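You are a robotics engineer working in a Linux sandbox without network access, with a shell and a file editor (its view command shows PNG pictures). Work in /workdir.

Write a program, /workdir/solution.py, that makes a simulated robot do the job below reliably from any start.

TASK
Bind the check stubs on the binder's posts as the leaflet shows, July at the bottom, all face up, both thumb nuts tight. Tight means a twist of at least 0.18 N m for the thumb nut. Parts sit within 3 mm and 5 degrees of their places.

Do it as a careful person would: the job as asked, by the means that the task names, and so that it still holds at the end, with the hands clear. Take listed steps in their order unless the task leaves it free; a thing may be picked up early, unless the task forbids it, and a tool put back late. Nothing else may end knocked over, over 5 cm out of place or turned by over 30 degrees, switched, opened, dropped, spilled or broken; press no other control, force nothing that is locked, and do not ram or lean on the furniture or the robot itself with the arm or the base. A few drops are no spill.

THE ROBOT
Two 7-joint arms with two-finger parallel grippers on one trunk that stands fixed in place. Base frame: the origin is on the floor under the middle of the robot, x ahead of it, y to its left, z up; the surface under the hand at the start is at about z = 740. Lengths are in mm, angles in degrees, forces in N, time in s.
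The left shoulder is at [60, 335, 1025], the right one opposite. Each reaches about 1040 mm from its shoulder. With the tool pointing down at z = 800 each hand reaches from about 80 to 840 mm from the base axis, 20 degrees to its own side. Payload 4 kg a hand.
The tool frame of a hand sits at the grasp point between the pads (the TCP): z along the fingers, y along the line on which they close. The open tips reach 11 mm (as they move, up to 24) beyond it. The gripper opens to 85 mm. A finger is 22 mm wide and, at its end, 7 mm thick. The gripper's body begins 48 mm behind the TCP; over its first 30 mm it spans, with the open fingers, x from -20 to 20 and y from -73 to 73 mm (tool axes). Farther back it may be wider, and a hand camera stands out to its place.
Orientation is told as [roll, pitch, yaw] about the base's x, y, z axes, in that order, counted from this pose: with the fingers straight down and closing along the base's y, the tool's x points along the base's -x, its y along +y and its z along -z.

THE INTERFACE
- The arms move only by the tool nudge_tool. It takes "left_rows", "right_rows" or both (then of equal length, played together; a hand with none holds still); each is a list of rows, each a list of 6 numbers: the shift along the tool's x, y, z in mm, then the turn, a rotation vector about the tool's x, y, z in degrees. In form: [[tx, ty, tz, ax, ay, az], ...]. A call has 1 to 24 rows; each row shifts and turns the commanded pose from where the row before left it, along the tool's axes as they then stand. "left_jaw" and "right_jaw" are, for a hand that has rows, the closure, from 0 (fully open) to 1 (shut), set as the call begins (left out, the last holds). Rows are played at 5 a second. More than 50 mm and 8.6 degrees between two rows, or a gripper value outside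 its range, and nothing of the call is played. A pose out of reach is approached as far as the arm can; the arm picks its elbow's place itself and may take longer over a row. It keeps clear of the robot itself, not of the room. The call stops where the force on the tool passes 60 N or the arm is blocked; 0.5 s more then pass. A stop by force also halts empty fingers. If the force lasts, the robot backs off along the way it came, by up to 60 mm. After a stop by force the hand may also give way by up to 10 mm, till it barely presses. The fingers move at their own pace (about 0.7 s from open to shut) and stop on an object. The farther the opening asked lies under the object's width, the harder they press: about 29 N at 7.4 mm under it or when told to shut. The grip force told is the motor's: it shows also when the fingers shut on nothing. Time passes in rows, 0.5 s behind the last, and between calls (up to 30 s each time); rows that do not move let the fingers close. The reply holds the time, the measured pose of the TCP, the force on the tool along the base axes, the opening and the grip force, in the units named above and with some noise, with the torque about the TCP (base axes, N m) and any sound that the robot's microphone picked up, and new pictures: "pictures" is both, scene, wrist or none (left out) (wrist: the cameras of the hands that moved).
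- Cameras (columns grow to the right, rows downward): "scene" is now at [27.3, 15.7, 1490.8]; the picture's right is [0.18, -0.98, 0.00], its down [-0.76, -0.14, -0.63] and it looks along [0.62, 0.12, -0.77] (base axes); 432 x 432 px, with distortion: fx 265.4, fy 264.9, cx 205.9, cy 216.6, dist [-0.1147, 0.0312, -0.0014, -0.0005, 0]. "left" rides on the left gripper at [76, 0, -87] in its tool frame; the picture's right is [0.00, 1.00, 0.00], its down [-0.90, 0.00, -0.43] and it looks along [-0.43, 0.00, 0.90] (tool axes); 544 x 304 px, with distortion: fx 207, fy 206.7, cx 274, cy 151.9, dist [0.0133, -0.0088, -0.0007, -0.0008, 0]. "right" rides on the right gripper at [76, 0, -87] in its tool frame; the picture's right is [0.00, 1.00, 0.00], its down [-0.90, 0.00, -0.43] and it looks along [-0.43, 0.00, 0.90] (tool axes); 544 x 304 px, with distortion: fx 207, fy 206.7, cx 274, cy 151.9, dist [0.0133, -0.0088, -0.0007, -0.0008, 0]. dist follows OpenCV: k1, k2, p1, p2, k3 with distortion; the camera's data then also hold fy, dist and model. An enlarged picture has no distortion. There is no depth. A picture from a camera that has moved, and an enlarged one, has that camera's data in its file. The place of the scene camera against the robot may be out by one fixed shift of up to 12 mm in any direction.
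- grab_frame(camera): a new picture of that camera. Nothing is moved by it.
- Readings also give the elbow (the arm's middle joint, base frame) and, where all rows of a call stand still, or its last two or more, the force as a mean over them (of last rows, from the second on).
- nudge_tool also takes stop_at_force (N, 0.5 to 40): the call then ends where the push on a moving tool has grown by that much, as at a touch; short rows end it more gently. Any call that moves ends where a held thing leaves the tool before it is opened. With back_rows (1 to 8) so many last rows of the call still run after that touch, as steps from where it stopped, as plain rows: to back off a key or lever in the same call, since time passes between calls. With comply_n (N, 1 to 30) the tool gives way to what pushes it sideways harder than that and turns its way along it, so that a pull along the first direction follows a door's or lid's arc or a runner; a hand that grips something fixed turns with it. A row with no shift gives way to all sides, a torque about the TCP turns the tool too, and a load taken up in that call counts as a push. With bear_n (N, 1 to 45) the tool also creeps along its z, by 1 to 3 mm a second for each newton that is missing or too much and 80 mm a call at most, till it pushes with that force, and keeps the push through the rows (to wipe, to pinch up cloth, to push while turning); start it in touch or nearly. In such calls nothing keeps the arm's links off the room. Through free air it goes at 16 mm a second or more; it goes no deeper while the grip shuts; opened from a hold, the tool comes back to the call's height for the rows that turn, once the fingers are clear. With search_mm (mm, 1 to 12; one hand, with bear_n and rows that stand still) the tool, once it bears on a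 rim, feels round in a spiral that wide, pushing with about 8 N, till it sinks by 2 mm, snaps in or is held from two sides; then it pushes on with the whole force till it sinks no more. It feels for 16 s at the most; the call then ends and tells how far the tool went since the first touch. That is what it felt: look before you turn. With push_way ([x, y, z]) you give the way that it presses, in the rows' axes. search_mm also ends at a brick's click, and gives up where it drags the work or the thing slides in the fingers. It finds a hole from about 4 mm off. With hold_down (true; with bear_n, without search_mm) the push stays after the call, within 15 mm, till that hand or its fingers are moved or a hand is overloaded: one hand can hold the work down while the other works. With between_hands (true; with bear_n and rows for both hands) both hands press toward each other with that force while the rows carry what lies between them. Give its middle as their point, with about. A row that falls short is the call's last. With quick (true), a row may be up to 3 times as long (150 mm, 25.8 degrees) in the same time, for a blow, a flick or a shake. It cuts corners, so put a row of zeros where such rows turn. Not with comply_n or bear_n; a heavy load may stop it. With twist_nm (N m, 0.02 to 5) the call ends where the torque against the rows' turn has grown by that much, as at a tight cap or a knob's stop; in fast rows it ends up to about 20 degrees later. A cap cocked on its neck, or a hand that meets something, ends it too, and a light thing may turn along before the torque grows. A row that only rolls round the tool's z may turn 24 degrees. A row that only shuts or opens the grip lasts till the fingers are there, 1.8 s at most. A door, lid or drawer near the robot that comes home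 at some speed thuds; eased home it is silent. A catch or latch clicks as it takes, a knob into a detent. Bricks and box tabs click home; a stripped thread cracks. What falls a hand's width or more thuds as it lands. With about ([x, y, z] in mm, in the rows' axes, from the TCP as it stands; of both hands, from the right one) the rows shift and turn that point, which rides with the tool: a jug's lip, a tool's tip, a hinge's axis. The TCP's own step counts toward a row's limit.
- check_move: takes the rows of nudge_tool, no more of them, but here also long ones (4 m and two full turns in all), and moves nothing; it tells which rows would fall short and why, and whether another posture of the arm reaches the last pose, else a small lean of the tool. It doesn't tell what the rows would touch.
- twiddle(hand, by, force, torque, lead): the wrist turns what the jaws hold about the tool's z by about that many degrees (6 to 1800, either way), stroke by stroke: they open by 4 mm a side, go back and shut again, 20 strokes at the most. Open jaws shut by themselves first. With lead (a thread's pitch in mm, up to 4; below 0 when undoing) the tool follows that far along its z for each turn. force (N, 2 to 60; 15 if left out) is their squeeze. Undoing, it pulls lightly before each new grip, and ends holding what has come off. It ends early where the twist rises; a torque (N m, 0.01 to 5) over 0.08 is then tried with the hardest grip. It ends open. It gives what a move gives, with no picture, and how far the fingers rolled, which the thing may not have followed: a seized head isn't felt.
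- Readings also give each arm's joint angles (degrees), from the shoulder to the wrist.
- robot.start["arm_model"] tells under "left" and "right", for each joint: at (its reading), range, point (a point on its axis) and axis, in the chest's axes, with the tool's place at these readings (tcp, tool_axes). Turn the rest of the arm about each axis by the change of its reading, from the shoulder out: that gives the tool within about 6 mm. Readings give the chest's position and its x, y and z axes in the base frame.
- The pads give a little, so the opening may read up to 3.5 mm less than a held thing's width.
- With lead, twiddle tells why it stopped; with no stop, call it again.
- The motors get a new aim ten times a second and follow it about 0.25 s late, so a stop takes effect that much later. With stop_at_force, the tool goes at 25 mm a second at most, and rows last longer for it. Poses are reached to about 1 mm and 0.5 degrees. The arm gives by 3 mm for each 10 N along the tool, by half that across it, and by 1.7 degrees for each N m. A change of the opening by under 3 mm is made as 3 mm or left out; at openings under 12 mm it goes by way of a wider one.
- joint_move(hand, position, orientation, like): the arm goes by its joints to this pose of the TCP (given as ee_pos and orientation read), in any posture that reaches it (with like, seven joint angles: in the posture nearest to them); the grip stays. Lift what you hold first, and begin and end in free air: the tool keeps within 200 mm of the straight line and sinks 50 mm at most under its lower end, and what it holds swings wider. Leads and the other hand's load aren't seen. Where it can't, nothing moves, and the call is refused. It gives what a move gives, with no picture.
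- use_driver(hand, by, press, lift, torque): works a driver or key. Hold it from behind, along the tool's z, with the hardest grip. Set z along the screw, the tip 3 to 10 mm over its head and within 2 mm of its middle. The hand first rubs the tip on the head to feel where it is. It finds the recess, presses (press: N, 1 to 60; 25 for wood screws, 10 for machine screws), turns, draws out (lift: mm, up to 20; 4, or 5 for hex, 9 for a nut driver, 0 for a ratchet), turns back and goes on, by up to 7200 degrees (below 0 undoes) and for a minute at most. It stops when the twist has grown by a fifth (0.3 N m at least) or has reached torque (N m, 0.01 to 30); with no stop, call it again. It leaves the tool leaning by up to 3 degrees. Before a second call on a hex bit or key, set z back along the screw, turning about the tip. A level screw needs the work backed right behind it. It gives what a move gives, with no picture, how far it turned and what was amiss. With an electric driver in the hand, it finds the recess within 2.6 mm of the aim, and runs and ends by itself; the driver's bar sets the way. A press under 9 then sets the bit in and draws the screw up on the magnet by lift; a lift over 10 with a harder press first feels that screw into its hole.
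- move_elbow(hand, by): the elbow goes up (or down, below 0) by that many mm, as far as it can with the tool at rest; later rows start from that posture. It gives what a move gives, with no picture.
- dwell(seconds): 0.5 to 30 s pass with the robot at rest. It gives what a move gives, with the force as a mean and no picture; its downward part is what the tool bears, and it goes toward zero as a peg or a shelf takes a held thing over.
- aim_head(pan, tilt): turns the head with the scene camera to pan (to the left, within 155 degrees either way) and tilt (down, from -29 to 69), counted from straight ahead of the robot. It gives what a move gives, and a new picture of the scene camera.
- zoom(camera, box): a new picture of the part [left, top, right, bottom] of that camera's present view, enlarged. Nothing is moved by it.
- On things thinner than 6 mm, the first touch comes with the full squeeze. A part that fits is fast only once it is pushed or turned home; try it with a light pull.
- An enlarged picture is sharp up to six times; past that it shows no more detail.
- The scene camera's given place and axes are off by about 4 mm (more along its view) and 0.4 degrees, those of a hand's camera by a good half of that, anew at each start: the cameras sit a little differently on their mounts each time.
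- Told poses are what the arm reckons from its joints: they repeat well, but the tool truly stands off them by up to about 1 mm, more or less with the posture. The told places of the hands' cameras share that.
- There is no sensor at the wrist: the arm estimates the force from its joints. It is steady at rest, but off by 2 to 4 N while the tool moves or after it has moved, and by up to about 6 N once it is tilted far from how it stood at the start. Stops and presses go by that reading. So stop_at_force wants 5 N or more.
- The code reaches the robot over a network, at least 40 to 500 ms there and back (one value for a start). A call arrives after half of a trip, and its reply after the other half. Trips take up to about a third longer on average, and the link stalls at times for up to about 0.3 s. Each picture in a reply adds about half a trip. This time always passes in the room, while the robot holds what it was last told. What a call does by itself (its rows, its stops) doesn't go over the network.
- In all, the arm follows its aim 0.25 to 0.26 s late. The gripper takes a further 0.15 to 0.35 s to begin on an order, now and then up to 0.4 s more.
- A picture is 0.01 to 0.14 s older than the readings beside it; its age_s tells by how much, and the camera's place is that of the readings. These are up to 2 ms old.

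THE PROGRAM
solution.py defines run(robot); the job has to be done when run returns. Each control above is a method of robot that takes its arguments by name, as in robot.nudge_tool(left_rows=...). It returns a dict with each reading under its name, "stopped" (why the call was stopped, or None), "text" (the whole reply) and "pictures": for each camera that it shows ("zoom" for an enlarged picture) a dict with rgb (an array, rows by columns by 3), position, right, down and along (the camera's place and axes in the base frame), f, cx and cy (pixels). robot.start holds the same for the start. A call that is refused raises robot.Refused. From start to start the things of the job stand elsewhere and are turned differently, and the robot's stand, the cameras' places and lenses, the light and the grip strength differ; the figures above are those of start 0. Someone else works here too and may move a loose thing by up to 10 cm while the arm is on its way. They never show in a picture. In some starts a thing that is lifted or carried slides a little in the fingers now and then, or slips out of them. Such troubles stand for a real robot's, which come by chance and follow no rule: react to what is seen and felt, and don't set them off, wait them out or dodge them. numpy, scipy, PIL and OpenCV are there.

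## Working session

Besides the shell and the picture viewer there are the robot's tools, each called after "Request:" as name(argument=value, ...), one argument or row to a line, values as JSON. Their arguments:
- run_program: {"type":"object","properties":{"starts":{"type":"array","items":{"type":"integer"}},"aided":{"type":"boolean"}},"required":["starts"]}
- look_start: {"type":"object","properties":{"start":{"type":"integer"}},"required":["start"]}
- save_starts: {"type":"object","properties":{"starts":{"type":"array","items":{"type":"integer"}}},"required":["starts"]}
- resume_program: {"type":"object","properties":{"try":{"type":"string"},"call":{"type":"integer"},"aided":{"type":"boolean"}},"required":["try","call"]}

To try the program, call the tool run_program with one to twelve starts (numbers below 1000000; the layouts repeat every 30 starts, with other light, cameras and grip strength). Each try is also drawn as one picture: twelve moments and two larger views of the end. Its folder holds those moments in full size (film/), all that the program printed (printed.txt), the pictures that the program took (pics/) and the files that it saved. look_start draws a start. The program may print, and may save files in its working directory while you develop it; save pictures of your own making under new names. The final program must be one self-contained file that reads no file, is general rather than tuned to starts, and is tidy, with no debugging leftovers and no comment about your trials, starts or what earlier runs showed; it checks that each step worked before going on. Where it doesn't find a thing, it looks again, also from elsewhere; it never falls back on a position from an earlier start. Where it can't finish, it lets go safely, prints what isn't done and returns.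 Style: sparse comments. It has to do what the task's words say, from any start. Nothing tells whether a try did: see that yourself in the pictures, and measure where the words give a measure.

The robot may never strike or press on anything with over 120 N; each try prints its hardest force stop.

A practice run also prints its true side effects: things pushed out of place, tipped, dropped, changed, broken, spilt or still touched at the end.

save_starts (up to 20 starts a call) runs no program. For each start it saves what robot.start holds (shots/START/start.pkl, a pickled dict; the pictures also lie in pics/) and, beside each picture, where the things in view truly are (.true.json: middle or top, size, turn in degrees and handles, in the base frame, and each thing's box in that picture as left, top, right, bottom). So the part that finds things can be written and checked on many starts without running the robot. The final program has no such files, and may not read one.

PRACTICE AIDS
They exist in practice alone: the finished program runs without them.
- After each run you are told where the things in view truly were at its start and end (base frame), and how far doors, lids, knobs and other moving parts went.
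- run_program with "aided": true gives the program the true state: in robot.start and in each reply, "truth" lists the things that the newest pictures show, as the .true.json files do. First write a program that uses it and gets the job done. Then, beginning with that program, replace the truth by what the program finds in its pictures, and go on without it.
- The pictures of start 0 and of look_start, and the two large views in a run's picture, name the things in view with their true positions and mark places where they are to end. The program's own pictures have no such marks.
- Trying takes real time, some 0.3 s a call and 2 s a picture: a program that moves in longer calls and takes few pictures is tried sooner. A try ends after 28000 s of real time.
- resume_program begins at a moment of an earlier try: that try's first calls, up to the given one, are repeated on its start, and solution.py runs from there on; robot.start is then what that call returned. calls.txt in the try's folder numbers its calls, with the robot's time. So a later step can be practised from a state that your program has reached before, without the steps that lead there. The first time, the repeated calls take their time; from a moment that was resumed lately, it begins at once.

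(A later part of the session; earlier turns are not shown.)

```bash
cd /workdir && ls && ls src runs && cat build.py && cat src/10_geom.py src/20_view.py
```

```text
__pycache__
build.py
core.py
dev.py
exp1.py
exp2.py
exp3.py
exp4.py
m1.py
mont.py
pics
runs
shots
solution.py
src
start0
t1.py
t2.py
t3.py
tr.py
viz.py
runs:
002_start1
004_start2
005_start2
006_start2
007_start2
008_start2
009_start0
010_start0
011_start0
012_start0

src:
10_geom.py
20_view.py
30_things.py
40_hand.py
import glob
open('/workdir/core.py','w').write(''.join(open(f).read() for f in sorted(glob.glob('/workdir/src/*.py'))).rstrip('\n')+'\n')
"""Binds check stubs, dividers, cover, washers and thumb nuts on a two-post binder."""
import cv2
import numpy as np
from scipy import ndimage
from scipy.optimize import least_squares
from scipy.spatial.transform import Rotation

TABLE = 740.0
POST_TOP = TABLE + 100.0
POST_X = 40.0
DOWN = np.diag([-1.0, 1.0, -1.0, 1.0])


# ---------------------------------------------------------------- poses (4 x 4, mm and degrees)

def shift(x=0.0, y=0.0, z=0.0):
    pose = np.eye(4)
    pose[:3, 3] = x, y, z
    return pose


def turn(x=0.0, y=0.0, z=0.0):
    pose = np.eye(4)
    pose[:3, :3] = Rotation.from_rotvec([x, y, z], degrees=True).as_matrix()
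    return pose


def twist(step):
    return shift(*step[:3]) @ turn(*step[3:])


def untwist(pose):
    return np.r_[pose[:3, 3], Rotation.from_matrix(pose[:3, :3]).as_rotvec(degrees=True)]


def level(x, y, z, yaw=0.0):
    return shift(x, y, z) @ turn(z=yaw)


def apply(pose, points):
    return np.asarray(points, float) @ pose[:3, :3].T + pose[:3, 3]


def yaw_of(pose):
    return np.degrees(np.arctan2(-pose[0, 1], pose[1, 1]))


def tilt_of(pose):
    return np.degrees(np.arccos(min(1.0, abs(pose[2, 2]))))


def apart(a, b):
    return np.linalg.norm(a[:2, 3] - b[:2, 3])


def wrap(angle):
    return (angle + 180.0) % 360.0 - 180.0


inv = np.linalg.inv


# ---------------------------------------------------------------- pictures

def camera_pose(picture):
    pose = shift(*picture["position"])
    axes = np.column_stack([picture["right"], picture["down"], picture["along"]])
    pose[:3, :3] = Rotation.from_matrix(axes).as_matrix()
    return pose


class View:
    """A picture with its camera; fix corrects the camera's told pose."""

    def __init__(self, picture, fix=np.eye(4)):
        self.picture = picture
        self.told = camera_pose(picture)
        self.pose = self.told @ fix
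        self.eye = self.pose[:3, 3]
        self.rgb = np.asarray(picture["rgb"], np.float32)
        self.size = np.array(self.rgb.shape[1::-1])
        self.focal = np.array([picture["f"], picture.get("fy", picture["f"])])
        self.centre = np.array([picture["cx"], picture["cy"]])
        self.dist = picture.get("dist", np.zeros(5))

    def project(self, points, pose=None):
        local = apply(inv(self.pose if pose is None else pose), points)
        flat = np.clip(local[..., :2] / np.maximum(local[..., 2:], 1.0), -2.0, 2.0)
        x, y = flat[..., 0], flat[..., 1]
        k1, k2, p1, p2, _ = self.dist
        r2 = x * x + y * y
        gain = 1 + k1 * r2 + k2 * r2 * r2
        bent = np.stack([x * gain + 2 * p1 * x * y + p2 * (r2 + 2 * x * x),
                         y * gain + 2 * p2 * x * y + p1 * (r2 + 2 * y * y)], -1)
        return bent * self.focal + self.centre

    def inside(self, pixels):
        return np.all((pixels >= 1) & (pixels <= self.size - 2), -1)

    def sample(self, pixels):
        maps = pixels.astype(np.float32)
        return cv2.remap(self.rgb, maps[..., 0], maps[..., 1], cv2.INTER_CUBIC,
                         borderMode=cv2.BORDER_REPLICATE)

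    def patch(self, frame, half, res):
        """The plane z = 0 of frame seen from straight above, and where it lies in the picture."""
        nx, ny = np.ceil(np.broadcast_to(half, 2) / res).astype(int)
        x, y = np.meshgrid(np.arange(-nx, nx + 1) * res, np.arange(-ny, ny + 1) * res)
        pixels = self.project(apply(frame, np.stack([x, y, 0 * x], -1)))
        return self.sample(pixels), self.inside(pixels)

    def cast(self, frame, points):
        """Where points given in frame appear on its plane z = 0."""
        eye = apply(inv(frame), self.eye)
        return (eye + (points - eye) * eye[2] / (eye[2] - points[..., 2:]))[..., :2]

    def grain(self, point):
        """Millimetres per pixel at a point."""
        return np.linalg.norm(point - self.eye) / self.focal[0]


# An outline is an array of short segments: (n, 2 ends, xyz).

def line(a, b, step=1.0):
    count = max(2, int(np.linalg.norm(np.subtract(a, b)) / step))
    points = np.linspace(a, b, count + 1)
    return np.stack([points[:-1], points[1:]], 1)


def circle(radius, centre=(0, 0, 0), count=48, start=0.0, end=360.0):
    angle = np.radians(np.linspace(start, end, count + 1))
    points = radius * np.stack([np.cos(angle), np.sin(angle), 0 * angle], -1) + centre
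    return np.stack([points[:-1], points[1:]], 1)


def polygon(corners, step=2.0):
    corners = [(x, y, 0.0) for x, y in corners]
    return np.concatenate([line(a, b, step) for a, b in zip(corners, corners[1:] + corners[:1])])


def rectangle(half_x, half_y, step=2.0):
    return polygon([(-half_x, -half_y), (half_x, -half_y), (half_x, half_y), (-half_x, half_y)], step)


def tone(rgb):
    return np.log(np.maximum(rgb, 0) + 30.0)


def edge_field(image, seen, blur=1.0, floor=0.03):
    """Edge directions as doubled angles, with a strength that saturates."""
    smooth = cv2.GaussianBlur(tone(image), (0, 0), blur)
    gx, gy = np.gradient(smooth, axis=1), np.gradient(smooth, axis=0)
    xx, yy, xy = (gx * gx).sum(2), (gy * gy).sum(2), (gx * gy).sum(2)
    strength = np.sqrt(xx + yy) + 1e-6
    gain = seen / (strength * (strength + floor))
    return np.dstack([(xx - yy) * gain, 2 * xy * gain]).astype(np.float32)


def stencil(segments, res, half):
    middle, along = segments.mean(1) / res + half, segments[:, 1] - segments[:, 0]
    angle = 2 * np.arctan2(along[:, 0], -along[:, 1])
    value = np.stack([np.cos(angle), np.sin(angle)], -1) / len(segments)
    kernel = np.zeros((2 * half + 2, 2 * half + 2, 2), np.float32)
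    base, part = np.floor(middle).astype(int), middle % 1
    for dx, dy in ((0, 0), (0, 1), (1, 0), (1, 1)):
        weight = np.abs(1 - dx - part[:, 0]) * np.abs(1 - dy - part[:, 1])
        np.add.at(kernel, (base[:, 1] + dy, base[:, 0] + dx), value * weight[:, None])
    return kernel[:-1, :-1]


def match_map(view, frame, outline, reach, res, turns=(0.0,), floor=0.03):
    """How well the outline fits at each turn and shift within the plane of frame."""
    shapes = [view.cast(frame, apply(turn(z=angle), outline)) for angle in turns]
    half = int(max(np.abs(shape).max() for shape in shapes) / res) + 2
    steps = np.ceil(np.broadcast_to(reach, 2) / res)
    image, seen = view.patch(frame, (steps + half - 0.5) * res, res)
    field = edge_field(image, seen, floor=floor)
    return np.stack([cv2.matchTemplate(field, stencil(shape, res, half), cv2.TM_CCORR)
                     for shape in shapes])


def peak_shift(index, shape, res):
    return shift(*((np.array(index[::-1]) - (np.array(shape[::-1]) - 1) / 2) * res))


def search(view, frame, outline, reach, res, turns=(0.0,), floor=0.03):
    scores = match_map(view, frame, outline, reach, res, turns, floor)
    k, *index = np.unravel_index(scores.argmax(), scores.shape)
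    return frame @ peak_shift(index, scores.shape[1:], res) @ turn(z=turns[k]), scores.max()


def edge_hits(view, pose, outline, span):
    """For each segment: its middle, its normal in the picture and the best edge near it."""
    middle = outline.mean(1)
    world = apply(pose, middle)
    ends = view.project(apply(pose, outline))
    along = ends[:, 1] - ends[:, 0]
    normal = along[:, ::-1] * [1, -1] / np.linalg.norm(along, axis=1, keepdims=True)
    grain = np.linalg.norm(world - view.eye, axis=1) / view.focal[0]
    pixel = view.project(world)
    reach = max(span / grain.mean(), 1.5)
    steps = np.arange(-int(2 * reach) - 4, int(2 * reach) + 5) * 0.5
    profile = sum(tone(view.sample((pixel + k * along)[:, None] + steps[:, None] * normal[:, None]))
                  for k in (-0.4, -0.2, 0.0, 0.2, 0.4)) / 5
    slope = np.linalg.norm(ndimage.gaussian_filter1d(profile, 1.6, axis=1, order=1), axis=2) * 2
    crest = np.zeros_like(slope, bool)
    crest[:, 2:-2] = (slope[:, 2:-2] >= slope[:, 1:-3]) & (slope[:, 2:-2] > slope[:, 3:-1])
    merit = crest * slope / (slope + 0.04) * np.exp(-0.5 * (steps / reach) ** 2)
    best = np.clip(merit.argmax(1), 1, len(steps) - 2)
    a, b, c = (slope[np.arange(len(best)), best + k] for k in (-1, 0, 1))
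    offset = steps[best] + 0.25 * np.clip((a - c) / np.minimum(a - 2 * b + c, -1e-9), -1, 1)
    weight = view.inside(pixel) * (merit.max(1) > 0) * b * b / (b * b + 0.02 ** 2)
    return middle, normal, pixel + offset[:, None] * normal, weight, grain


def edge_errors(view, pose, hits, camera=None):
    middle, normal, target, _, grain = hits
    return ((view.project(apply(pose, middle), camera) - target) * normal).sum(1) * grain


SLIDE = (5, 5, 0, 0, 0, 0)
FLAT = (5, 5, 0, 0, 0, 5)


def fit(sights, pose, slack, spans):
    """Fits a pose to the edges in (view, outline) pairs; slack is its leeway per axis.

    Returns the pose and the share of the outlines that lies on edges."""
    slack = np.array(slack, float)
    free = np.flatnonzero(slack)
    step = np.zeros(6)
    for span in spans:
        hits = [edge_hits(view, pose @ twist(step), outline, span) for view, outline in sights]
        weight = np.concatenate([hit[3] for hit in hits])
        scale = np.maximum(span / 3, 0.5 * np.concatenate([hit[4] for hit in hits]))

        def errors(trial):
            return np.concatenate([edge_errors(view, pose @ twist(trial), hit)
                                   for (view, _), hit in zip(sights, hits)]) / scale

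        slopes = np.column_stack([errors(step + 0.01 * np.eye(6)[k]) for k in free])
        error = errors(step)
        slopes = (slopes - error[:, None]) / 0.01
        change = np.zeros(len(free))
        for _ in range(6):
            trust = weight / (1 + (error + slopes @ change) ** 2) ** 2
            normal = slopes.T @ (trust[:, None] * slopes) + np.diag(slack[free] ** -2)
            change = -np.linalg.solve(normal, slopes.T @ (trust * error) + step[free] / slack[free] ** 2)
        step[free] += change
    return pose @ twist(step), float(np.mean(weight * (np.abs(errors(step)) < 2)))
```

```bash
cd /workdir && cat src/30_things.py src/40_hand.py && cat exp1.py exp2.py exp4.py viz.py mont.py tr.py
```

```text
# ---------------------------------------------------------------- the things

class Sheet:
    """A flat part. Its frame is the middle of its face, with the holes toward +y."""

    def __init__(self, name, thick, half=(62.5, 27.0), tab=None):
        self.name, self.thick, self.half = name, thick, half
        self.width = 2 * half[1]
        self.hole_y = 16.0
        self.holes = np.concatenate([circle(3.75, (x, self.hole_y, 0), 32) for x in (-POST_X, POST_X)])
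        border = rectangle(*half)
        if tab:
            middle = border.mean(1)
            border = border[(middle[:, 0] < half[0] - 0.1) | (middle[:, 1] * tab < 0)]
        self.border = border
        self.outline = np.concatenate([border, self.holes])
        self.flanks = np.concatenate([border[np.abs(border.mean(1)[:, 1]) > half[1] - 0.1], self.holes])
        self.pose = None


class Ring:
    """A washer or a nut. Its frame is the middle of its upper face."""

    def __init__(self, name, radius, thick, bore):
        self.name, self.thick, self.half = name, thick, (radius, radius)
        self.width = 2 * radius
        self.holes = circle(bore, count=32)
        self.border = circle(radius, count=48)
        self.outline = np.concatenate([self.border, self.holes])
        self.pose = None


def post_outline(view, tip):
    """The flat tip of a post, its chamfer and the flanks of its thread, in the tip's frame."""
    eye = apply(inv(tip), view.eye)
    slant = np.hypot(eye[0], eye[1]) / eye[2]
    arc = np.degrees(np.arcsin(min(1.0, 0.5 / max(slant, 0.01))))
    count = int(arc / 8) + 1
    pieces = [circle(2.0, count=40), circle(3.0, (0, 0, -2), count, 90, 90 + arc),
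              circle(3.0, (0, 0, -2), count, 270 - arc, 270)]
    pieces += [line((0, side, -2), (0, side, -12), 0.3 / np.clip(slant, 0.05, 0.8)) for side in (-3, 3)]
    return apply(turn(z=np.degrees(np.arctan2(eye[1], eye[0]))), np.concatenate(pieces))


def find_tip(view, tip, reach):
    res = max(0.12, 0.8 * view.grain(tip[:3, 3]))
    tip, _ = search(view, tip, post_outline(view, tip), reach, res)
    return fit([(view, post_outline(view, tip))], tip, SLIDE, (0.4, 0.25, 0.2))


def corners(pose, half, margin=0.0):
    x, y = np.add(half, margin)
    return apply(pose, [(-x, -y, 0), (x, -y, 0), (x, y, 0), (-x, y, 0)])


# ---------------------------------------------------------------- the hands

STILL = [0.0] * 6
FULL = 85.0
PARK_JOINTS = [-55, 9, -46, 93, 7, 80, 97]


def tip_reach(opening):
    """How far the fingertips stand beyond the TCP."""
    return np.sqrt(57.15 ** 2 - (opening / 2 - 5.1) ** 2) - 32.5


class Hand:
    def __init__(self, robot, readings, name):
        self.robot, self.readings, self.name = robot, readings, name
        self.side = 1 if name == "left" else -1
        self.shoulder = np.array([60.0, 335.0 * self.side])
        self.lens = View(robot.start["pictures"][name])
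        self.mount = inv(self.pose) @ self.lens.told
        self.fix = np.eye(4)
        self.aim = self.pose

    def read(self, key):
        return self.readings[f"{self.name}_{key}"]

    @property
    def pose(self):
        pose = shift(*self.read("ee_pos"))
        pose[:3, :3] = Rotation.from_euler("xyz", self.read("orientation"), degrees=True).as_matrix()
        return pose @ DOWN

    def call(self, control, **arguments):
        reply = getattr(self.robot, control)(**arguments)
        self.readings.update(reply)
        return reply

    def play(self, rows, opening=None, **options):
        """Plays rows; returns why they were stopped, if they were."""
        if opening is not None:
            options[f"{self.name}_jaw"] = float(np.clip(1 - opening / FULL, 0, 1))
        for first in range(0, len(rows), 24):
            batch = [[float(v) for v in row] for row in rows[first:first + 24]]
            stopped = self.call("nudge_tool", **{f"{self.name}_rows": batch}, **options)["stopped"]
            for row in batch:
                self.aim = self.aim @ twist(row)
            if stopped:
                self.aim = self.pose
                return stopped
        return None

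    def azimuth(self, pose):
        dx, dy = pose[:2, 3] - self.shoulder
        return np.degrees(np.arctan2(dy, dx)) * self.side

    def winding(self, pose):
        """The tool's yaw against the arm's plane; the wrist allows about 5 to 325."""
        return (self.side * yaw_of(pose) - self.azimuth(pose) + 15) % 360 - 15

    def path(self, start, goal, speed):
        spin = wrap(yaw_of(goal) - yaw_of(start))
        if abs(spin) > 40:
            wound = self.winding(goal) + self.azimuth(goal) - self.winding(start) - self.azimuth(start)
            spin = self.side * wound
        spun = turn(z=spin) @ start
        lean = untwist(inv(spun) @ goal)[3:]
        way = goal[:3, 3] - start[:3, 3]
        count = int(max(np.linalg.norm(way) / (speed / 5), (abs(spin) + np.linalg.norm(lean)) / 8)) + 1
        poses = []
        for share in np.arange(1, count + 1) / count:
            pose = turn(z=spin * share) @ start @ turn(*(lean * share))
            pose[:3, 3] = start[:3, 3] + way * share
            poses.append(pose)
        return poses

    def rows(self, goals, speed):
        poses = [self.aim]
        for goal in goals:
            poses += self.path(poses[-1], goal, speed)
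        return [untwist(inv(a) @ b) for a, b in zip(poses, poses[1:])]

    def move(self, *goals, speed=200.0, opening=None, **options):
        stopped = self.play(self.rows(goals, speed) + [STILL] * 2, opening, **options)
        miss = untwist(inv(self.aim) @ self.pose)
        self.aim = self.aim @ twist(miss * (1.0 if np.linalg.norm(miss[:3]) > 1.0 else 0.5))
        return stopped

    def settle(self, goal, tolerance=0.35, **options):
        """Moves until the tool reads within tolerance of the goal, sideways."""
        for _ in range(5):
            stopped = self.move(goal, speed=50, **options)
            if stopped or (apart(self.pose, goal) < tolerance and abs(wrap(yaw_of(self.pose) - yaw_of(goal))) < 0.35):
                return stopped
        return None

    def raised(self, height):
        return shift(z=max(0.0, height - self.aim[2, 3])) @ self.aim

    def set_jaws(self, opening):
        self.play([STILL] * 5, opening)

    def home(self):
        self.call("joint_move", hand=self.name, position=[380, 440 * self.side, 1080],
                  orientation=[0, 0, 90 * self.side], like=PARK_JOINTS)
        self.aim = level(380, 440 * self.side, 1080, 90 * self.side) @ DOWN

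    def look(self, points=None):
        """A picture, enlarged to the given points of the room."""
        if points is None:
            return View(self.robot.grab_frame(camera=self.name)["pictures"][self.name], self.fix)
        pixels = self.lens.project(points, self.pose @ self.mount @ self.fix)
        return View(enlarge(self.robot, self.name, pixels, self.lens.size), self.fix)


def enlarge(robot, camera, pixels, size):
    low, high = pixels.min(0), pixels.max(0)
    half = size / 2 * np.clip(((high - low) / size).max(), 1 / 6, 1.0)
    middle = np.clip((low + high) / 2, half, size - half)
    box = np.round(np.r_[middle - half, middle + half]).astype(int)
    return robot.zoom(camera=camera, box=box.tolist())["pictures"]["zoom"]


import sys; sys.path.insert(0,'/workdir')
from core import *
import pickle
from PIL import Image
from viz import over
N=[0]
def keep(v,name,items=()):
    N[0]+=1
    pickle.dump((v.picture,inv(v.told)@v.pose,[p for p,o in items]),open(f'v{N[0]:03d}_{name}.pkl','wb'))
    Image.fromarray(over(v,items,1,name)).save(f'v{N[0]:03d}_{name}.png')
def pr(h,t):
    print(f"t={h.readings['t']} {t}:",h.read('ee_pos'),h.read('orientation'),'F',h.read('force'),'M',h.read('moment'),'o',h.read('opening'),h.read('gripper_force'),'J7',h.read('joint angles')[6],h.readings['stopped'] or '')
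def u(p): return np.round(untwist(p),2).tolist()
def tips(h,B,reach):
    out=[]
    for x in (-40,40):
        tip=B@shift(x)
        v=h.look(np.r_[corners(tip,(reach+3,)*2),corners(tip@shift(z=-12),(reach+3,)*2)])
        t,q=find_tip(v,tip,reach); keep(v,'tip',[(t,post_outline(v,t))])
        out.append((v,x,t,q))
    a,b=out[0][2][:3,3],out[1][2][:3,3]
    print('   tips q',[round(o[3],2) for o in out],'span',round(np.linalg.norm(a-b),2),np.round((a+b)/2,2),round(np.degrees(np.arctan2(*(b-a)[1::-1])),2))
    return level(*(a+b)/2,np.degrees(np.arctan2(*(b-a)[1::-1]))),out
def calib(h,B):
    obs=[]
    for w,z in ((70,865),(160,900),(250,865),(160,865)):
        yaw=h.side*(w+h.azimuth(B))
        h.move(level(*B[:2,3],z+10,yaw)@DOWN@shift(-25))
        B,o=tips(h,B,8); obs+=[(v,x,v.project(t[:3,3])) for v,x,t,q in o]
    def res(x):
        P=level(x[6],x[7],840,x[8])
        return np.concatenate([(v.project(apply(P,[sg,0,0]),v.told@twist(x[:6]))-uv)*v.grain(P[:3,3])/0.1 for v,sg,uv in obs]+[x[:3]/2,x[3:6]/.25])
    r=least_squares(res,[0]*6+[*B[:2,3],yaw_of(B)],loss='soft_l1'); print('calib',np.round(r.x,2).tolist(),'max',np.abs(r.fun[:-6]).max()*.1)
    h.fix=twist(r.x[:6]); print('  true mount',np.round((h.mount@h.fix)[:3,3],2))
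    return level(r.x[6],r.x[7],840,r.x[8])
def park(h): h.move(h.raised(900),level(400,400*h.side,960,90*h.side)@DOWN)
def sheets():
    return [Sheet('july',11),Sheet('august',11),Sheet('september',11),Sheet('third',2,tab=-1),Sheet('october',11),Sheet('november',11),Sheet('december',11),Sheet('fourth',2,tab=1),Sheet('binder cover',4,(63.5,28))]
def run(robot):
    rd=dict(robot.start); H={n:Hand(robot,rd,n) for n in ('left','right')}
    T=robot.start['truth']
    def tr(n): return [t for t in T if t['name'].startswith(n)]
    for h in H.values(): h.home()
    b=tr('binder back')[0]; B=level(*b['centre'][:2],840,b['yaw'])@shift(0,16)
    for h in H.values():
        B=calib(h,B)
        if h.side>0:
            for o in (85,54,21):
                h.move(level(*(B[:2,3]+[-140,0]),900,90)@DOWN,level(*(B[:2,3]+[-140,0]),775,90)@DOWN,opening=o)
                h.move(shift(z=-30)@h.pose,speed=8,stop_at_force=6); pr(h,f'touch {o} model {740+tip_reach(o):.1f}')
                h.move(shift(z=20)@h.pose)
            h.set_jaws(85)
        park(h)
    top=746
    for s in sheets():
        t=tr(s.name)[0]; P=level(*t['centre'][:2],752+s.thick,t['yaw'])@shift(-6 if s.thick==2 else 0)
        h=H['left' if t['centre'][1]>B[1,3] else 'right']
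        flip=min((0,180),key=lambda f:abs(h.winding(B@turn(z=f)@DOWN)-165))
        G=turn(z=flip)@DOWN@shift(z=-(tip_reach(s.width)-(8 if s.thick>5 else s.thick+1.5)))
        h.move(h.raised(900),shift(z=120)@P@G,shift(z=45)@P@G,opening=72)
        v=h.look(corners(P,s.half,8)); P,sc=search(v,P,s.outline,8,0.6,np.arange(-4,5,1.)); P,q=fit([(v,s.outline)],P,(5,5,2,1,1,5),(1.5,.8,.5,.4)); keep(v,s.name,[(P,s.outline)])
        print(s.name,'flip',flip,u(P),round(float(sc),2),round(q,2))
        P=level(*P[:2,3],752+s.thick,yaw_of(P))
        h.move(P@G,speed=25,stop_at_force=8); pr(h,'down')
        h.set_jaws(s.width-(6 if s.thick>5 else 3)); pr(h,'shut')
        hold=inv(h.pose)@P
        I=shift(z=s.thick+4)@B@shift(0,-16)@inv(hold)
        V=shift(z=30)@I@shift(-35); V=shift(*(B[:3,1]*-45))@V
        h.move(h.raised(V[2,3]),V); pr(h,'view')
        B,_=tips(h,B,6)
        goal=B@shift(0,-16,s.thick)
        h.move(shift(z=12)@goal@inv(hold),speed=100)
        P=h.pose@hold; v=h.look(corners(P,s.half,4)); P,q=fit([(v,s.outline)],P,(3,3,3,2,2,2),(3,1.5,.8,.5,.3,.3)); keep(v,s.name+'_held',[(P,s.outline)])
        print('   held change',u(inv(h.pose@hold)@P),round(q,2)); hold=inv(h.pose)@P
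        h.move(shift(z=3)@goal@inv(hold),speed=50); print('   err',u(inv(goal)@h.pose@hold))
        h.move(shift(z=-8)@goal@inv(hold),speed=10,stop_at_force=8); pr(h,'enter')
        if not rd['stopped']:
            h.move(shift(z=top-840+(1 if s.thick>5 else 3))@goal@inv(hold),speed=25,stop_at_force=12); pr(h,'low')
        h.set_jaws(s.width+12); top+=s.thick
        h.move(h.raised(900)); park(h)
        pickle.dump((B,{n:(h.mount,h.fix) for n,h in H.items()}),open('state.pkl','wb'))
from exp1 import *
def res(h): return u(inv(h.aim)@h.pose)
def pr(h,t):
    print(f"t={h.readings['t']} {t}:",h.read('ee_pos'),'res',res(h),'F',h.read('force'),'o',h.read('opening'),h.read('gripper_force'),(h.readings['stopped'] or '')[:70])
def place(h,s,B,hold,seat,top):
    I=shift(z=s.thick+4)@B@seat@inv(hold)
    V=shift(z=30)@I@shift(-35); V=shift(*(B[:3,1]*-45))@V
    if h.move(h.raised(V[2,3]),V): pr(h,'lost'); return False,B
    pr(h,'view')
    B,_=tips(h,B,6)
    goal=B@seat@shift(z=s.thick)
    h.move(shift(z=12)@goal@inv(hold),speed=100); pr(h,'hover')
    ring=isinstance(s,Ring); o=s.outline if ring else s.flanks
    P=h.pose@hold; v=h.look(corners(P,s.half,4)); P,q=fit([(v,o)],P,(3,3,3,2 if ring else 0,2,0 if ring else 2),(3,1.5,.8,.5,.3,.3)); keep(v,s.name+'_held',[(P,o)])
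    print('   held change',u(inv(h.pose@hold)@P),round(q,2)); hold=inv(h.pose)@level(*P[:3,3],yaw_of(P))
    h.move(shift(z=3)@goal@inv(hold),speed=50); pr(h,'near')
    h.move(shift(z=-6)@goal@inv(hold),speed=10,stop_at_force=8); pr(h,'enter')
    if s.name=='nut': return True,B
    if not h.readings['stopped']:
        h.move(shift(z=top-840+(1 if s.thick>5 else 3))@goal@inv(hold),speed=25,stop_at_force=12); pr(h,'low')
    h.set_jaws(s.width+12)
    h.move(h.raised(900))
    return True,B
def run(robot):
    rd=dict(robot.start); H={n:Hand(robot,rd,n) for n in ('left','right')}
    T=robot.start['truth']
    def tr(n): return [t for t in T if t['name'].startswith(n)]
    for h in H.values(): h.home(); pr(h,'home')
    b=tr('binder back')[0]; B=level(*b['centre'][:2],840,b['yaw'])@shift(0,16)
    for h in H.values():
        B=calib(h,B); park(h)
    top=747.5
    for s in sheets():
      for attempt in range(3):
        t=tr(s.name)[0]; P=level(*t['centre'][:2],752+s.thick,t['yaw'])@shift(-6 if s.thick==2 else 0)
        h=H['left' if t['centre'][1]>B[1,3] else 'right']
        flip=min((0,180),key=lambda f:abs(h.winding(B@turn(z=f)@DOWN)-165))
        G=turn(z=flip)@DOWN@shift(z=-(tip_reach(s.width)-(8 if s.thick>5 else s.thick+2.5)))
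        h.move(h.raised(900),shift(z=120)@P@G,shift(z=45)@P@G,opening=72)
        v=h.look(corners(P,s.half,8)); P,sc=search(v,P,s.outline,8,0.6,np.arange(-4,5,1.)); P,q=fit([(v,s.outline)],P,(5,5,2,1,1,5),(1.5,.8,.5,.4)); keep(v,s.name,[(P,s.outline)])
        print(s.name,'flip',flip,u(P),round(float(sc),2),round(q,2))
        P=level(*P[:2,3],752+s.thick,yaw_of(P))
        h.move(P@G,speed=25,stop_at_force=8)
        h.set_jaws(s.width-(8 if s.thick>5 else 4)); pr(h,'shut')
        ok,B=place(h,s,B,inv(h.pose)@P,shift(0,-16),top)
        if ok: break
        T=robot.grab_frame(camera='scene')['truth']+T; print('  lost at',tr(s.name)[0])
      top+=s.thick; park(h)
    for k,(s,n,hn,x) in enumerate(((Ring('washer',10.5,6,3.35),'post washer','left',-40),(Ring('washer',10.5,6,3.35),'post washer','left',40),(Ring('nut',13,14,3.3),'thumb nut','right',-40))):
        t=tr(n)[k%2]; h=H[hn]; P=level(*t['centre'][:2],t['foot_top_z'][1],0)
        G=DOWN@shift(z=-(tip_reach(s.width)-(s.thick-1.5)))
        h.move(h.raised(900),shift(z=120)@P@G,shift(z=30)@P@G,opening=s.width+14)
        v=h.look(corners(P,s.half,8)); P,sc=search(v,P,s.outline,8,0.3); P,q=fit([(v,s.outline)],P,(5,5,2,0,0,0),(1.5,.8,.5,.4)); keep(v,s.name,[(P,s.outline)])
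        print(s.name,u(P),round(float(sc),2),round(q,2))
        P=level(*P[:2,3],t['foot_top_z'][1],0)
        h.move(P@G,speed=25,stop_at_force=8); pr(h,'down')
        h.set_jaws(s.width-8); pr(h,'shut')
        ok,B=place(h,s,B,inv(h.pose)@P,shift(x)@turn(z=h.side*(h.azimuth(B)+165)-yaw_of(B)),top)
        if k<2: park(h)
    pickle.dump((B,{n:(h.mount,h.fix,h.aim) for n,h in H.items()}),open('state.pkl','wb'))
from exp2 import *
def txt(r): return ' | '.join(l for l in r['text'].split('\n') if not l.startswith(('left','chest','head','right_elbow','right_joint')))
def resume(robot,path):
    B,st=pickle.load(open(path,'rb'))
    robot.start['pictures']={n:robot.grab_frame(camera=n)['pictures'][n] for n in ('left','right')}
    rd=dict(robot.start); H={n:Hand(robot,rd,n) for n in ('left','right')}
    for n,h in H.items(): h.mount,h.fix=st[n][:2]
    return B,H
def tru(robot,h):
    T=robot.grab_frame(camera='scene')['truth']+robot.grab_frame(camera='right')['truth']
    print('   ',{(t['name'],*t['centre'],t['yaw'],t['tilt']) for t in T if (t['name'] in('thumb nut','binder back','post washer') and t['centre'][2]>780)})
def run(robot):
    B,H=resume(robot,'/workdir/runs/009_start0/state.pkl'); h=H['right']; s=Ring('nut',13,14,3.3)
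    h.move(shift(z=8)@h.pose)
    hold=shift(z=tip_reach(26)-12.5)@DOWN
    P=h.pose@hold; v=h.look(corners(P,s.half,4)); P,q=fit([(v,s.outline)],P,(3,3,3,2,2,0),(3,1.5,.8,.5,.3,.3)); print(u(inv(h.pose@hold)@P),q)
    hold=inv(h.pose)@level(*P[:3,3],yaw_of(P))
    goal=level(*(B@shift(-40))[:2,3],854,yaw_of(P))
    h.settle(shift(z=3)@goal@inv(hold)); pr(h,'near')
    h.move(shift(z=-12)@goal@inv(hold),speed=5,stop_at_force=6); pr(h,'enter'); print('nut bottom',(h.pose@hold)[2,3]-14)
    tru(robot,h)
    for i in range(4):
        r=h.call('twiddle',hand='right',by=720,lead=1.0,force=20); print(txt(r)); tru(robot,h)
import cv2, numpy as np, pickle
from core import *
from mont import mont
def L(n):
    p=pickle.load(open(n if n.endswith('.pkl') else n+'.pkl','rb'))
    return p[0] if isinstance(p,tuple) else p
def over(view,items,scale=1,text=''):
    im=cv2.resize(view.rgb.astype(np.uint8),None,fx=scale,fy=scale,interpolation=cv2.INTER_CUBIC)
    for pose,outline in items:
        for u,v in (view.project(apply(pose,outline.mean(1)))+.5)*scale-.5:
            cv2.circle(im,(int(u*16),int(v*16)),12,(255,0,0),-1,cv2.LINE_AA,4)
    if text: cv2.putText(im,text,(3,14),0,.5,(255,255,0),1)
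    return im
import sys
from PIL import Image
import numpy as np
def mont(files,cols,out='/workdir/pics/a.png',scale=1):
    ims=[Image.open(f).convert('RGB') if isinstance(f,str) else Image.fromarray(f) for f in files]
    w=max(i.width for i in ims); h=max(i.height for i in ims)
    rows=(len(ims)+cols-1)//cols
    M=Image.new('RGB',(w*cols,h*rows))
    for k,i in enumerate(ims): M.paste(i,((k%cols)*w,(k//cols)*h))
    if scale!=1: M=M.resize((int(M.width*scale),int(M.height*scale)),Image.LANCZOS)
    M.save(out)
if __name__=='__main__':
    d=sys.argv[1]
    mont([f'{d}/{n}.png' for n in sys.argv[4:]],int(sys.argv[2]),scale=float(sys.argv[3]))
import json,sys,pickle
def truth(s):
    out=[]
    for c in ['scene','left','right']:
        d=json.load(open(f'/workdir/shots/{s}/pics/000_{c}.true.json'))
        for t in d['things']:
            t={k:v for k,v in t.items() if k!='box'}
            if t not in out: out.append(t)
    return out
if __name__=='__main__':
    for s in map(int,sys.argv[1:]):
        d=pickle.load(open(f'shots/{s}/start.pkl','rb'))
        print('---',s,d['left_ee_pos'],d['right_ee_pos'],d['chest position'],d['head pan, tilt'])
        for t in sorted(truth(s),key=lambda t:t['name']):
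            print('  ',t['name'][:22].ljust(22),t['centre'],t['size'],t['yaw'],t['tilt'],t['foot_top_z'],{k:v for k,v in t.items() if k not in('name','centre','size','yaw','tilt','foot_top_z')} or '')
```

View /workdir/start0/pics/000_scene.png

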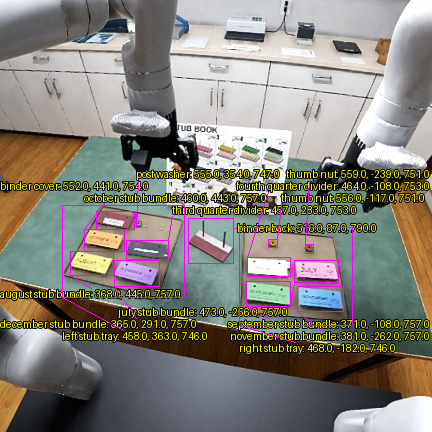

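```bash
cd /workdir && ls runs/012_start0 runs/012_start0/film runs/009_start0 | head -120; cat runs/012_start0/printed.txt; cat runs/012_start0/calls.txt | tail -20; nproc; free -g
```

```text
runs/009_start0:
calls.txt
film
film.png
pics
printed.txt
solution.py
state.pkl
v001_tip.pkl
v001_tip.png
v002_tip.pkl
v002_tip.png
v003_tip.pkl
v003_tip.png
v004_tip.pkl
v004_tip.png
v005_tip.pkl
v005_tip.png
v006_tip.pkl
v006_tip.png
v007_tip.pkl
v007_tip.png
v008_tip.pkl
v008_tip.png
v009_tip.pkl
v009_tip.png
v010_tip.pkl
v010_tip.png
v011_tip.pkl
v011_tip.png
v012_tip.pkl
v012_tip.png
v013_tip.pkl
v013_tip.png
v014_tip.pkl
v014_tip.png
v015_tip.pkl
v015_tip.png
v016_tip.pkl
v016_tip.png
v017_july.pkl
v017_july.png
v018_tip.pkl
v018_tip.png
v019_tip.pkl
v019_tip.png
v020_july_held.pkl
v020_july_held.png
v021_august.pkl
v021_august.png
v022_tip.pkl
v022_tip.png
v023_tip.pkl
v023_tip.png
v024_august_held.pkl
v024_august_held.png
v025_september.pkl
v025_september.png
v026_tip.pkl
v026_tip.png
v027_tip.pkl
v027_tip.png
v028_september_held.pkl
v028_september_held.png
v029_third.pkl
v029_third.png
v030_tip.pkl
v030_tip.png
v031_tip.pkl
v031_tip.png
v032_third_held.pkl
v032_third_held.png
v033_october.pkl
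v033_october.png
v034_tip.pkl
v034_tip.png
v035_tip.pkl
v035_tip.png
v036_october_held.pkl
v036_october_held.png
v037_november.pkl
v037_november.png
v038_tip.pkl
v038_tip.png
v039_tip.pkl
v039_tip.png
v040_november_held.pkl
v040_november_held.png
v041_december.pkl
v041_december.png
v042_tip.pkl
v042_tip.png
v043_tip.pkl
v043_tip.png
v044_december_held.pkl
v044_december_held.png
v045_fourth.pkl
v045_fourth.png
v046_tip.pkl
v046_tip.png
v047_tip.pkl
v047_tip.png
v048_fourth_held.pkl
v048_fourth_held.png
v049_binder cover.pkl
v049_binder cover.png
v050_tip.pkl
v050_tip.png
v051_tip.pkl
v051_tip.png
v052_binder cover_held.pkl
v052_binder cover_held.png
v053_washer.pkl
v053_washer.png
v054_tip.pkl
v054_tip.png
v055_tip.pkl
v055_tip.png
v056_washer_held.pkl
v056_washer_held.png
[-0.83, 1.01, -0.18, -0.16, 0.75, -0.0] 0.9322912096977234
t=390.7 near: [545.5, 116.3, 868.7] res [-0.18, 0.15, 0.04, -0.0, 0.05, -0.0] F [1.4, 0.2, 0.1] o 26.1 28.1 
t=394.6 enter: [545.8, 116.7, 858.5] res [0.0, 0.0, 0.0, 0.0, -0.0, -0.0] F [1.1, 0.7, 0.4] o 26.1 28.2 stopped in row 16 (right hand): the force on the tool changed by as mu
nut bottom 832.7195921118183
    {('thumb nut', 546.0, 119.0, 840.0, -28.0, 0), ('binder back', 516.0, 88.0, 790.0, -113.0, 0), ('post washer', 547.0, 119.0, 825.0, -124.0, 0)}
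t: 444.2 | right_ee_pos: [547.4, 117.1, 857.1] | right_orientation: [-0.8, 0.2, 56.4] | right_force: [1.4, 1.3, 0.5] | right_mean force: [1.22, 1.22, 0.47] | right_moment: [-0.12, 0.31, 0.03] | right_opening: 38.6 | right_gripper_force: 0.1 | fingers rolled: 720.0 | strokes: 5
    {('binder back', 517.0, 87.0, 790.0, -114.0, 0), ('post washer', 548.0, 118.0, 825.0, -125.0, 0), ('thumb nut', 548.0, 118.0, 838.0, -28.0, 0)}
t: 503.4 | right_ee_pos: [547.2, 116.7, 855.6] | right_orientation: [-0.4, 0.8, 56.0] | right_force: [0.0, 1.0, 0.5] | right_mean force: [-0.1, 0.97, 0.47] | right_moment: [-0.07, 0.01, 0.09] | right_opening: 39.8 | right_gripper_force: 0.0 | fingers rolled: 720.0 | strokes: 5
    {('thumb nut', 548.0, 118.0, 836.0, -23.0, 0), ('post washer', 548.0, 118.0, 825.0, -124.0, 0), ('binder back', 517.0, 88.0, 790.0, -114.0, 0)}
t: 563.0 | right_ee_pos: [548.0, 116.7, 853.8] | right_orientation: [0.3, 0.9, 55.8] | right_force: [2.7, 2.0, -0.7] | right_mean force: [2.51, 1.81, -0.57] | right_moment: [-0.28, 0.46, -0.05] | right_opening: 38.2 | right_gripper_force: 0.1 | fingers rolled: 720.0 | strokes: 5
    {('thumb nut', 548.0, 118.0, 834.0, -11.0, 0), ('post washer', 548.0, 118.0, 824.0, -124.0, 0), ('binder back', 517.0, 88.0, 790.0, -114.0, 0)}
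t: 623.6 | right_ee_pos: [544.6, 115.6, 853.3] | right_orientation: [-1.2, -0.6, -57.9] | right_force: [0.6, 0.9, -1.9] | right_mean force: [0.9, 0.81, -0.99] | right_moment: [-0.14, 0.11, -0.03] | right_opening: 36.7 | right_gripper_force: 0.2 | fingers rolled: 234.0 | strokes: 7 | stopped: it turns too hard, or the strokes slip, at about 0.38 N m
    {('binder back', 513.0, 146.0, 790.0, 156.0, 0), ('thumb nut', 543.0, 115.0, 834.0, 151.0, 0), ('post washer', 544.0, 115.0, 824.0, 146.0, 0)}
209 385.6 s nudge_tool
210 386.8 s nudge_tool
211 388.1 s nudge_tool
212 389.4 s nudge_tool
213 390.7 s nudge_tool
214 394.6 s nudge_tool
215 394.8 s grab_frame
216 395.0 s grab_frame
217 444.2 s twiddle
218 444.4 s grab_frame
219 444.6 s grab_frame
220 503.4 s twiddle
221 503.6 s grab_frame
222 503.9 s grab_frame
223 563.0 s twiddle
224 563.2 s grab_frame
225 563.4 s grab_frame
226 623.6 s twiddle
227 623.8 s grab_frame
228 624.1 s grab_frame
2
               total        used        free      shared  buff/cache   available
Mem:               3           0           3           0           0           3
Swap:              0           0           0
```

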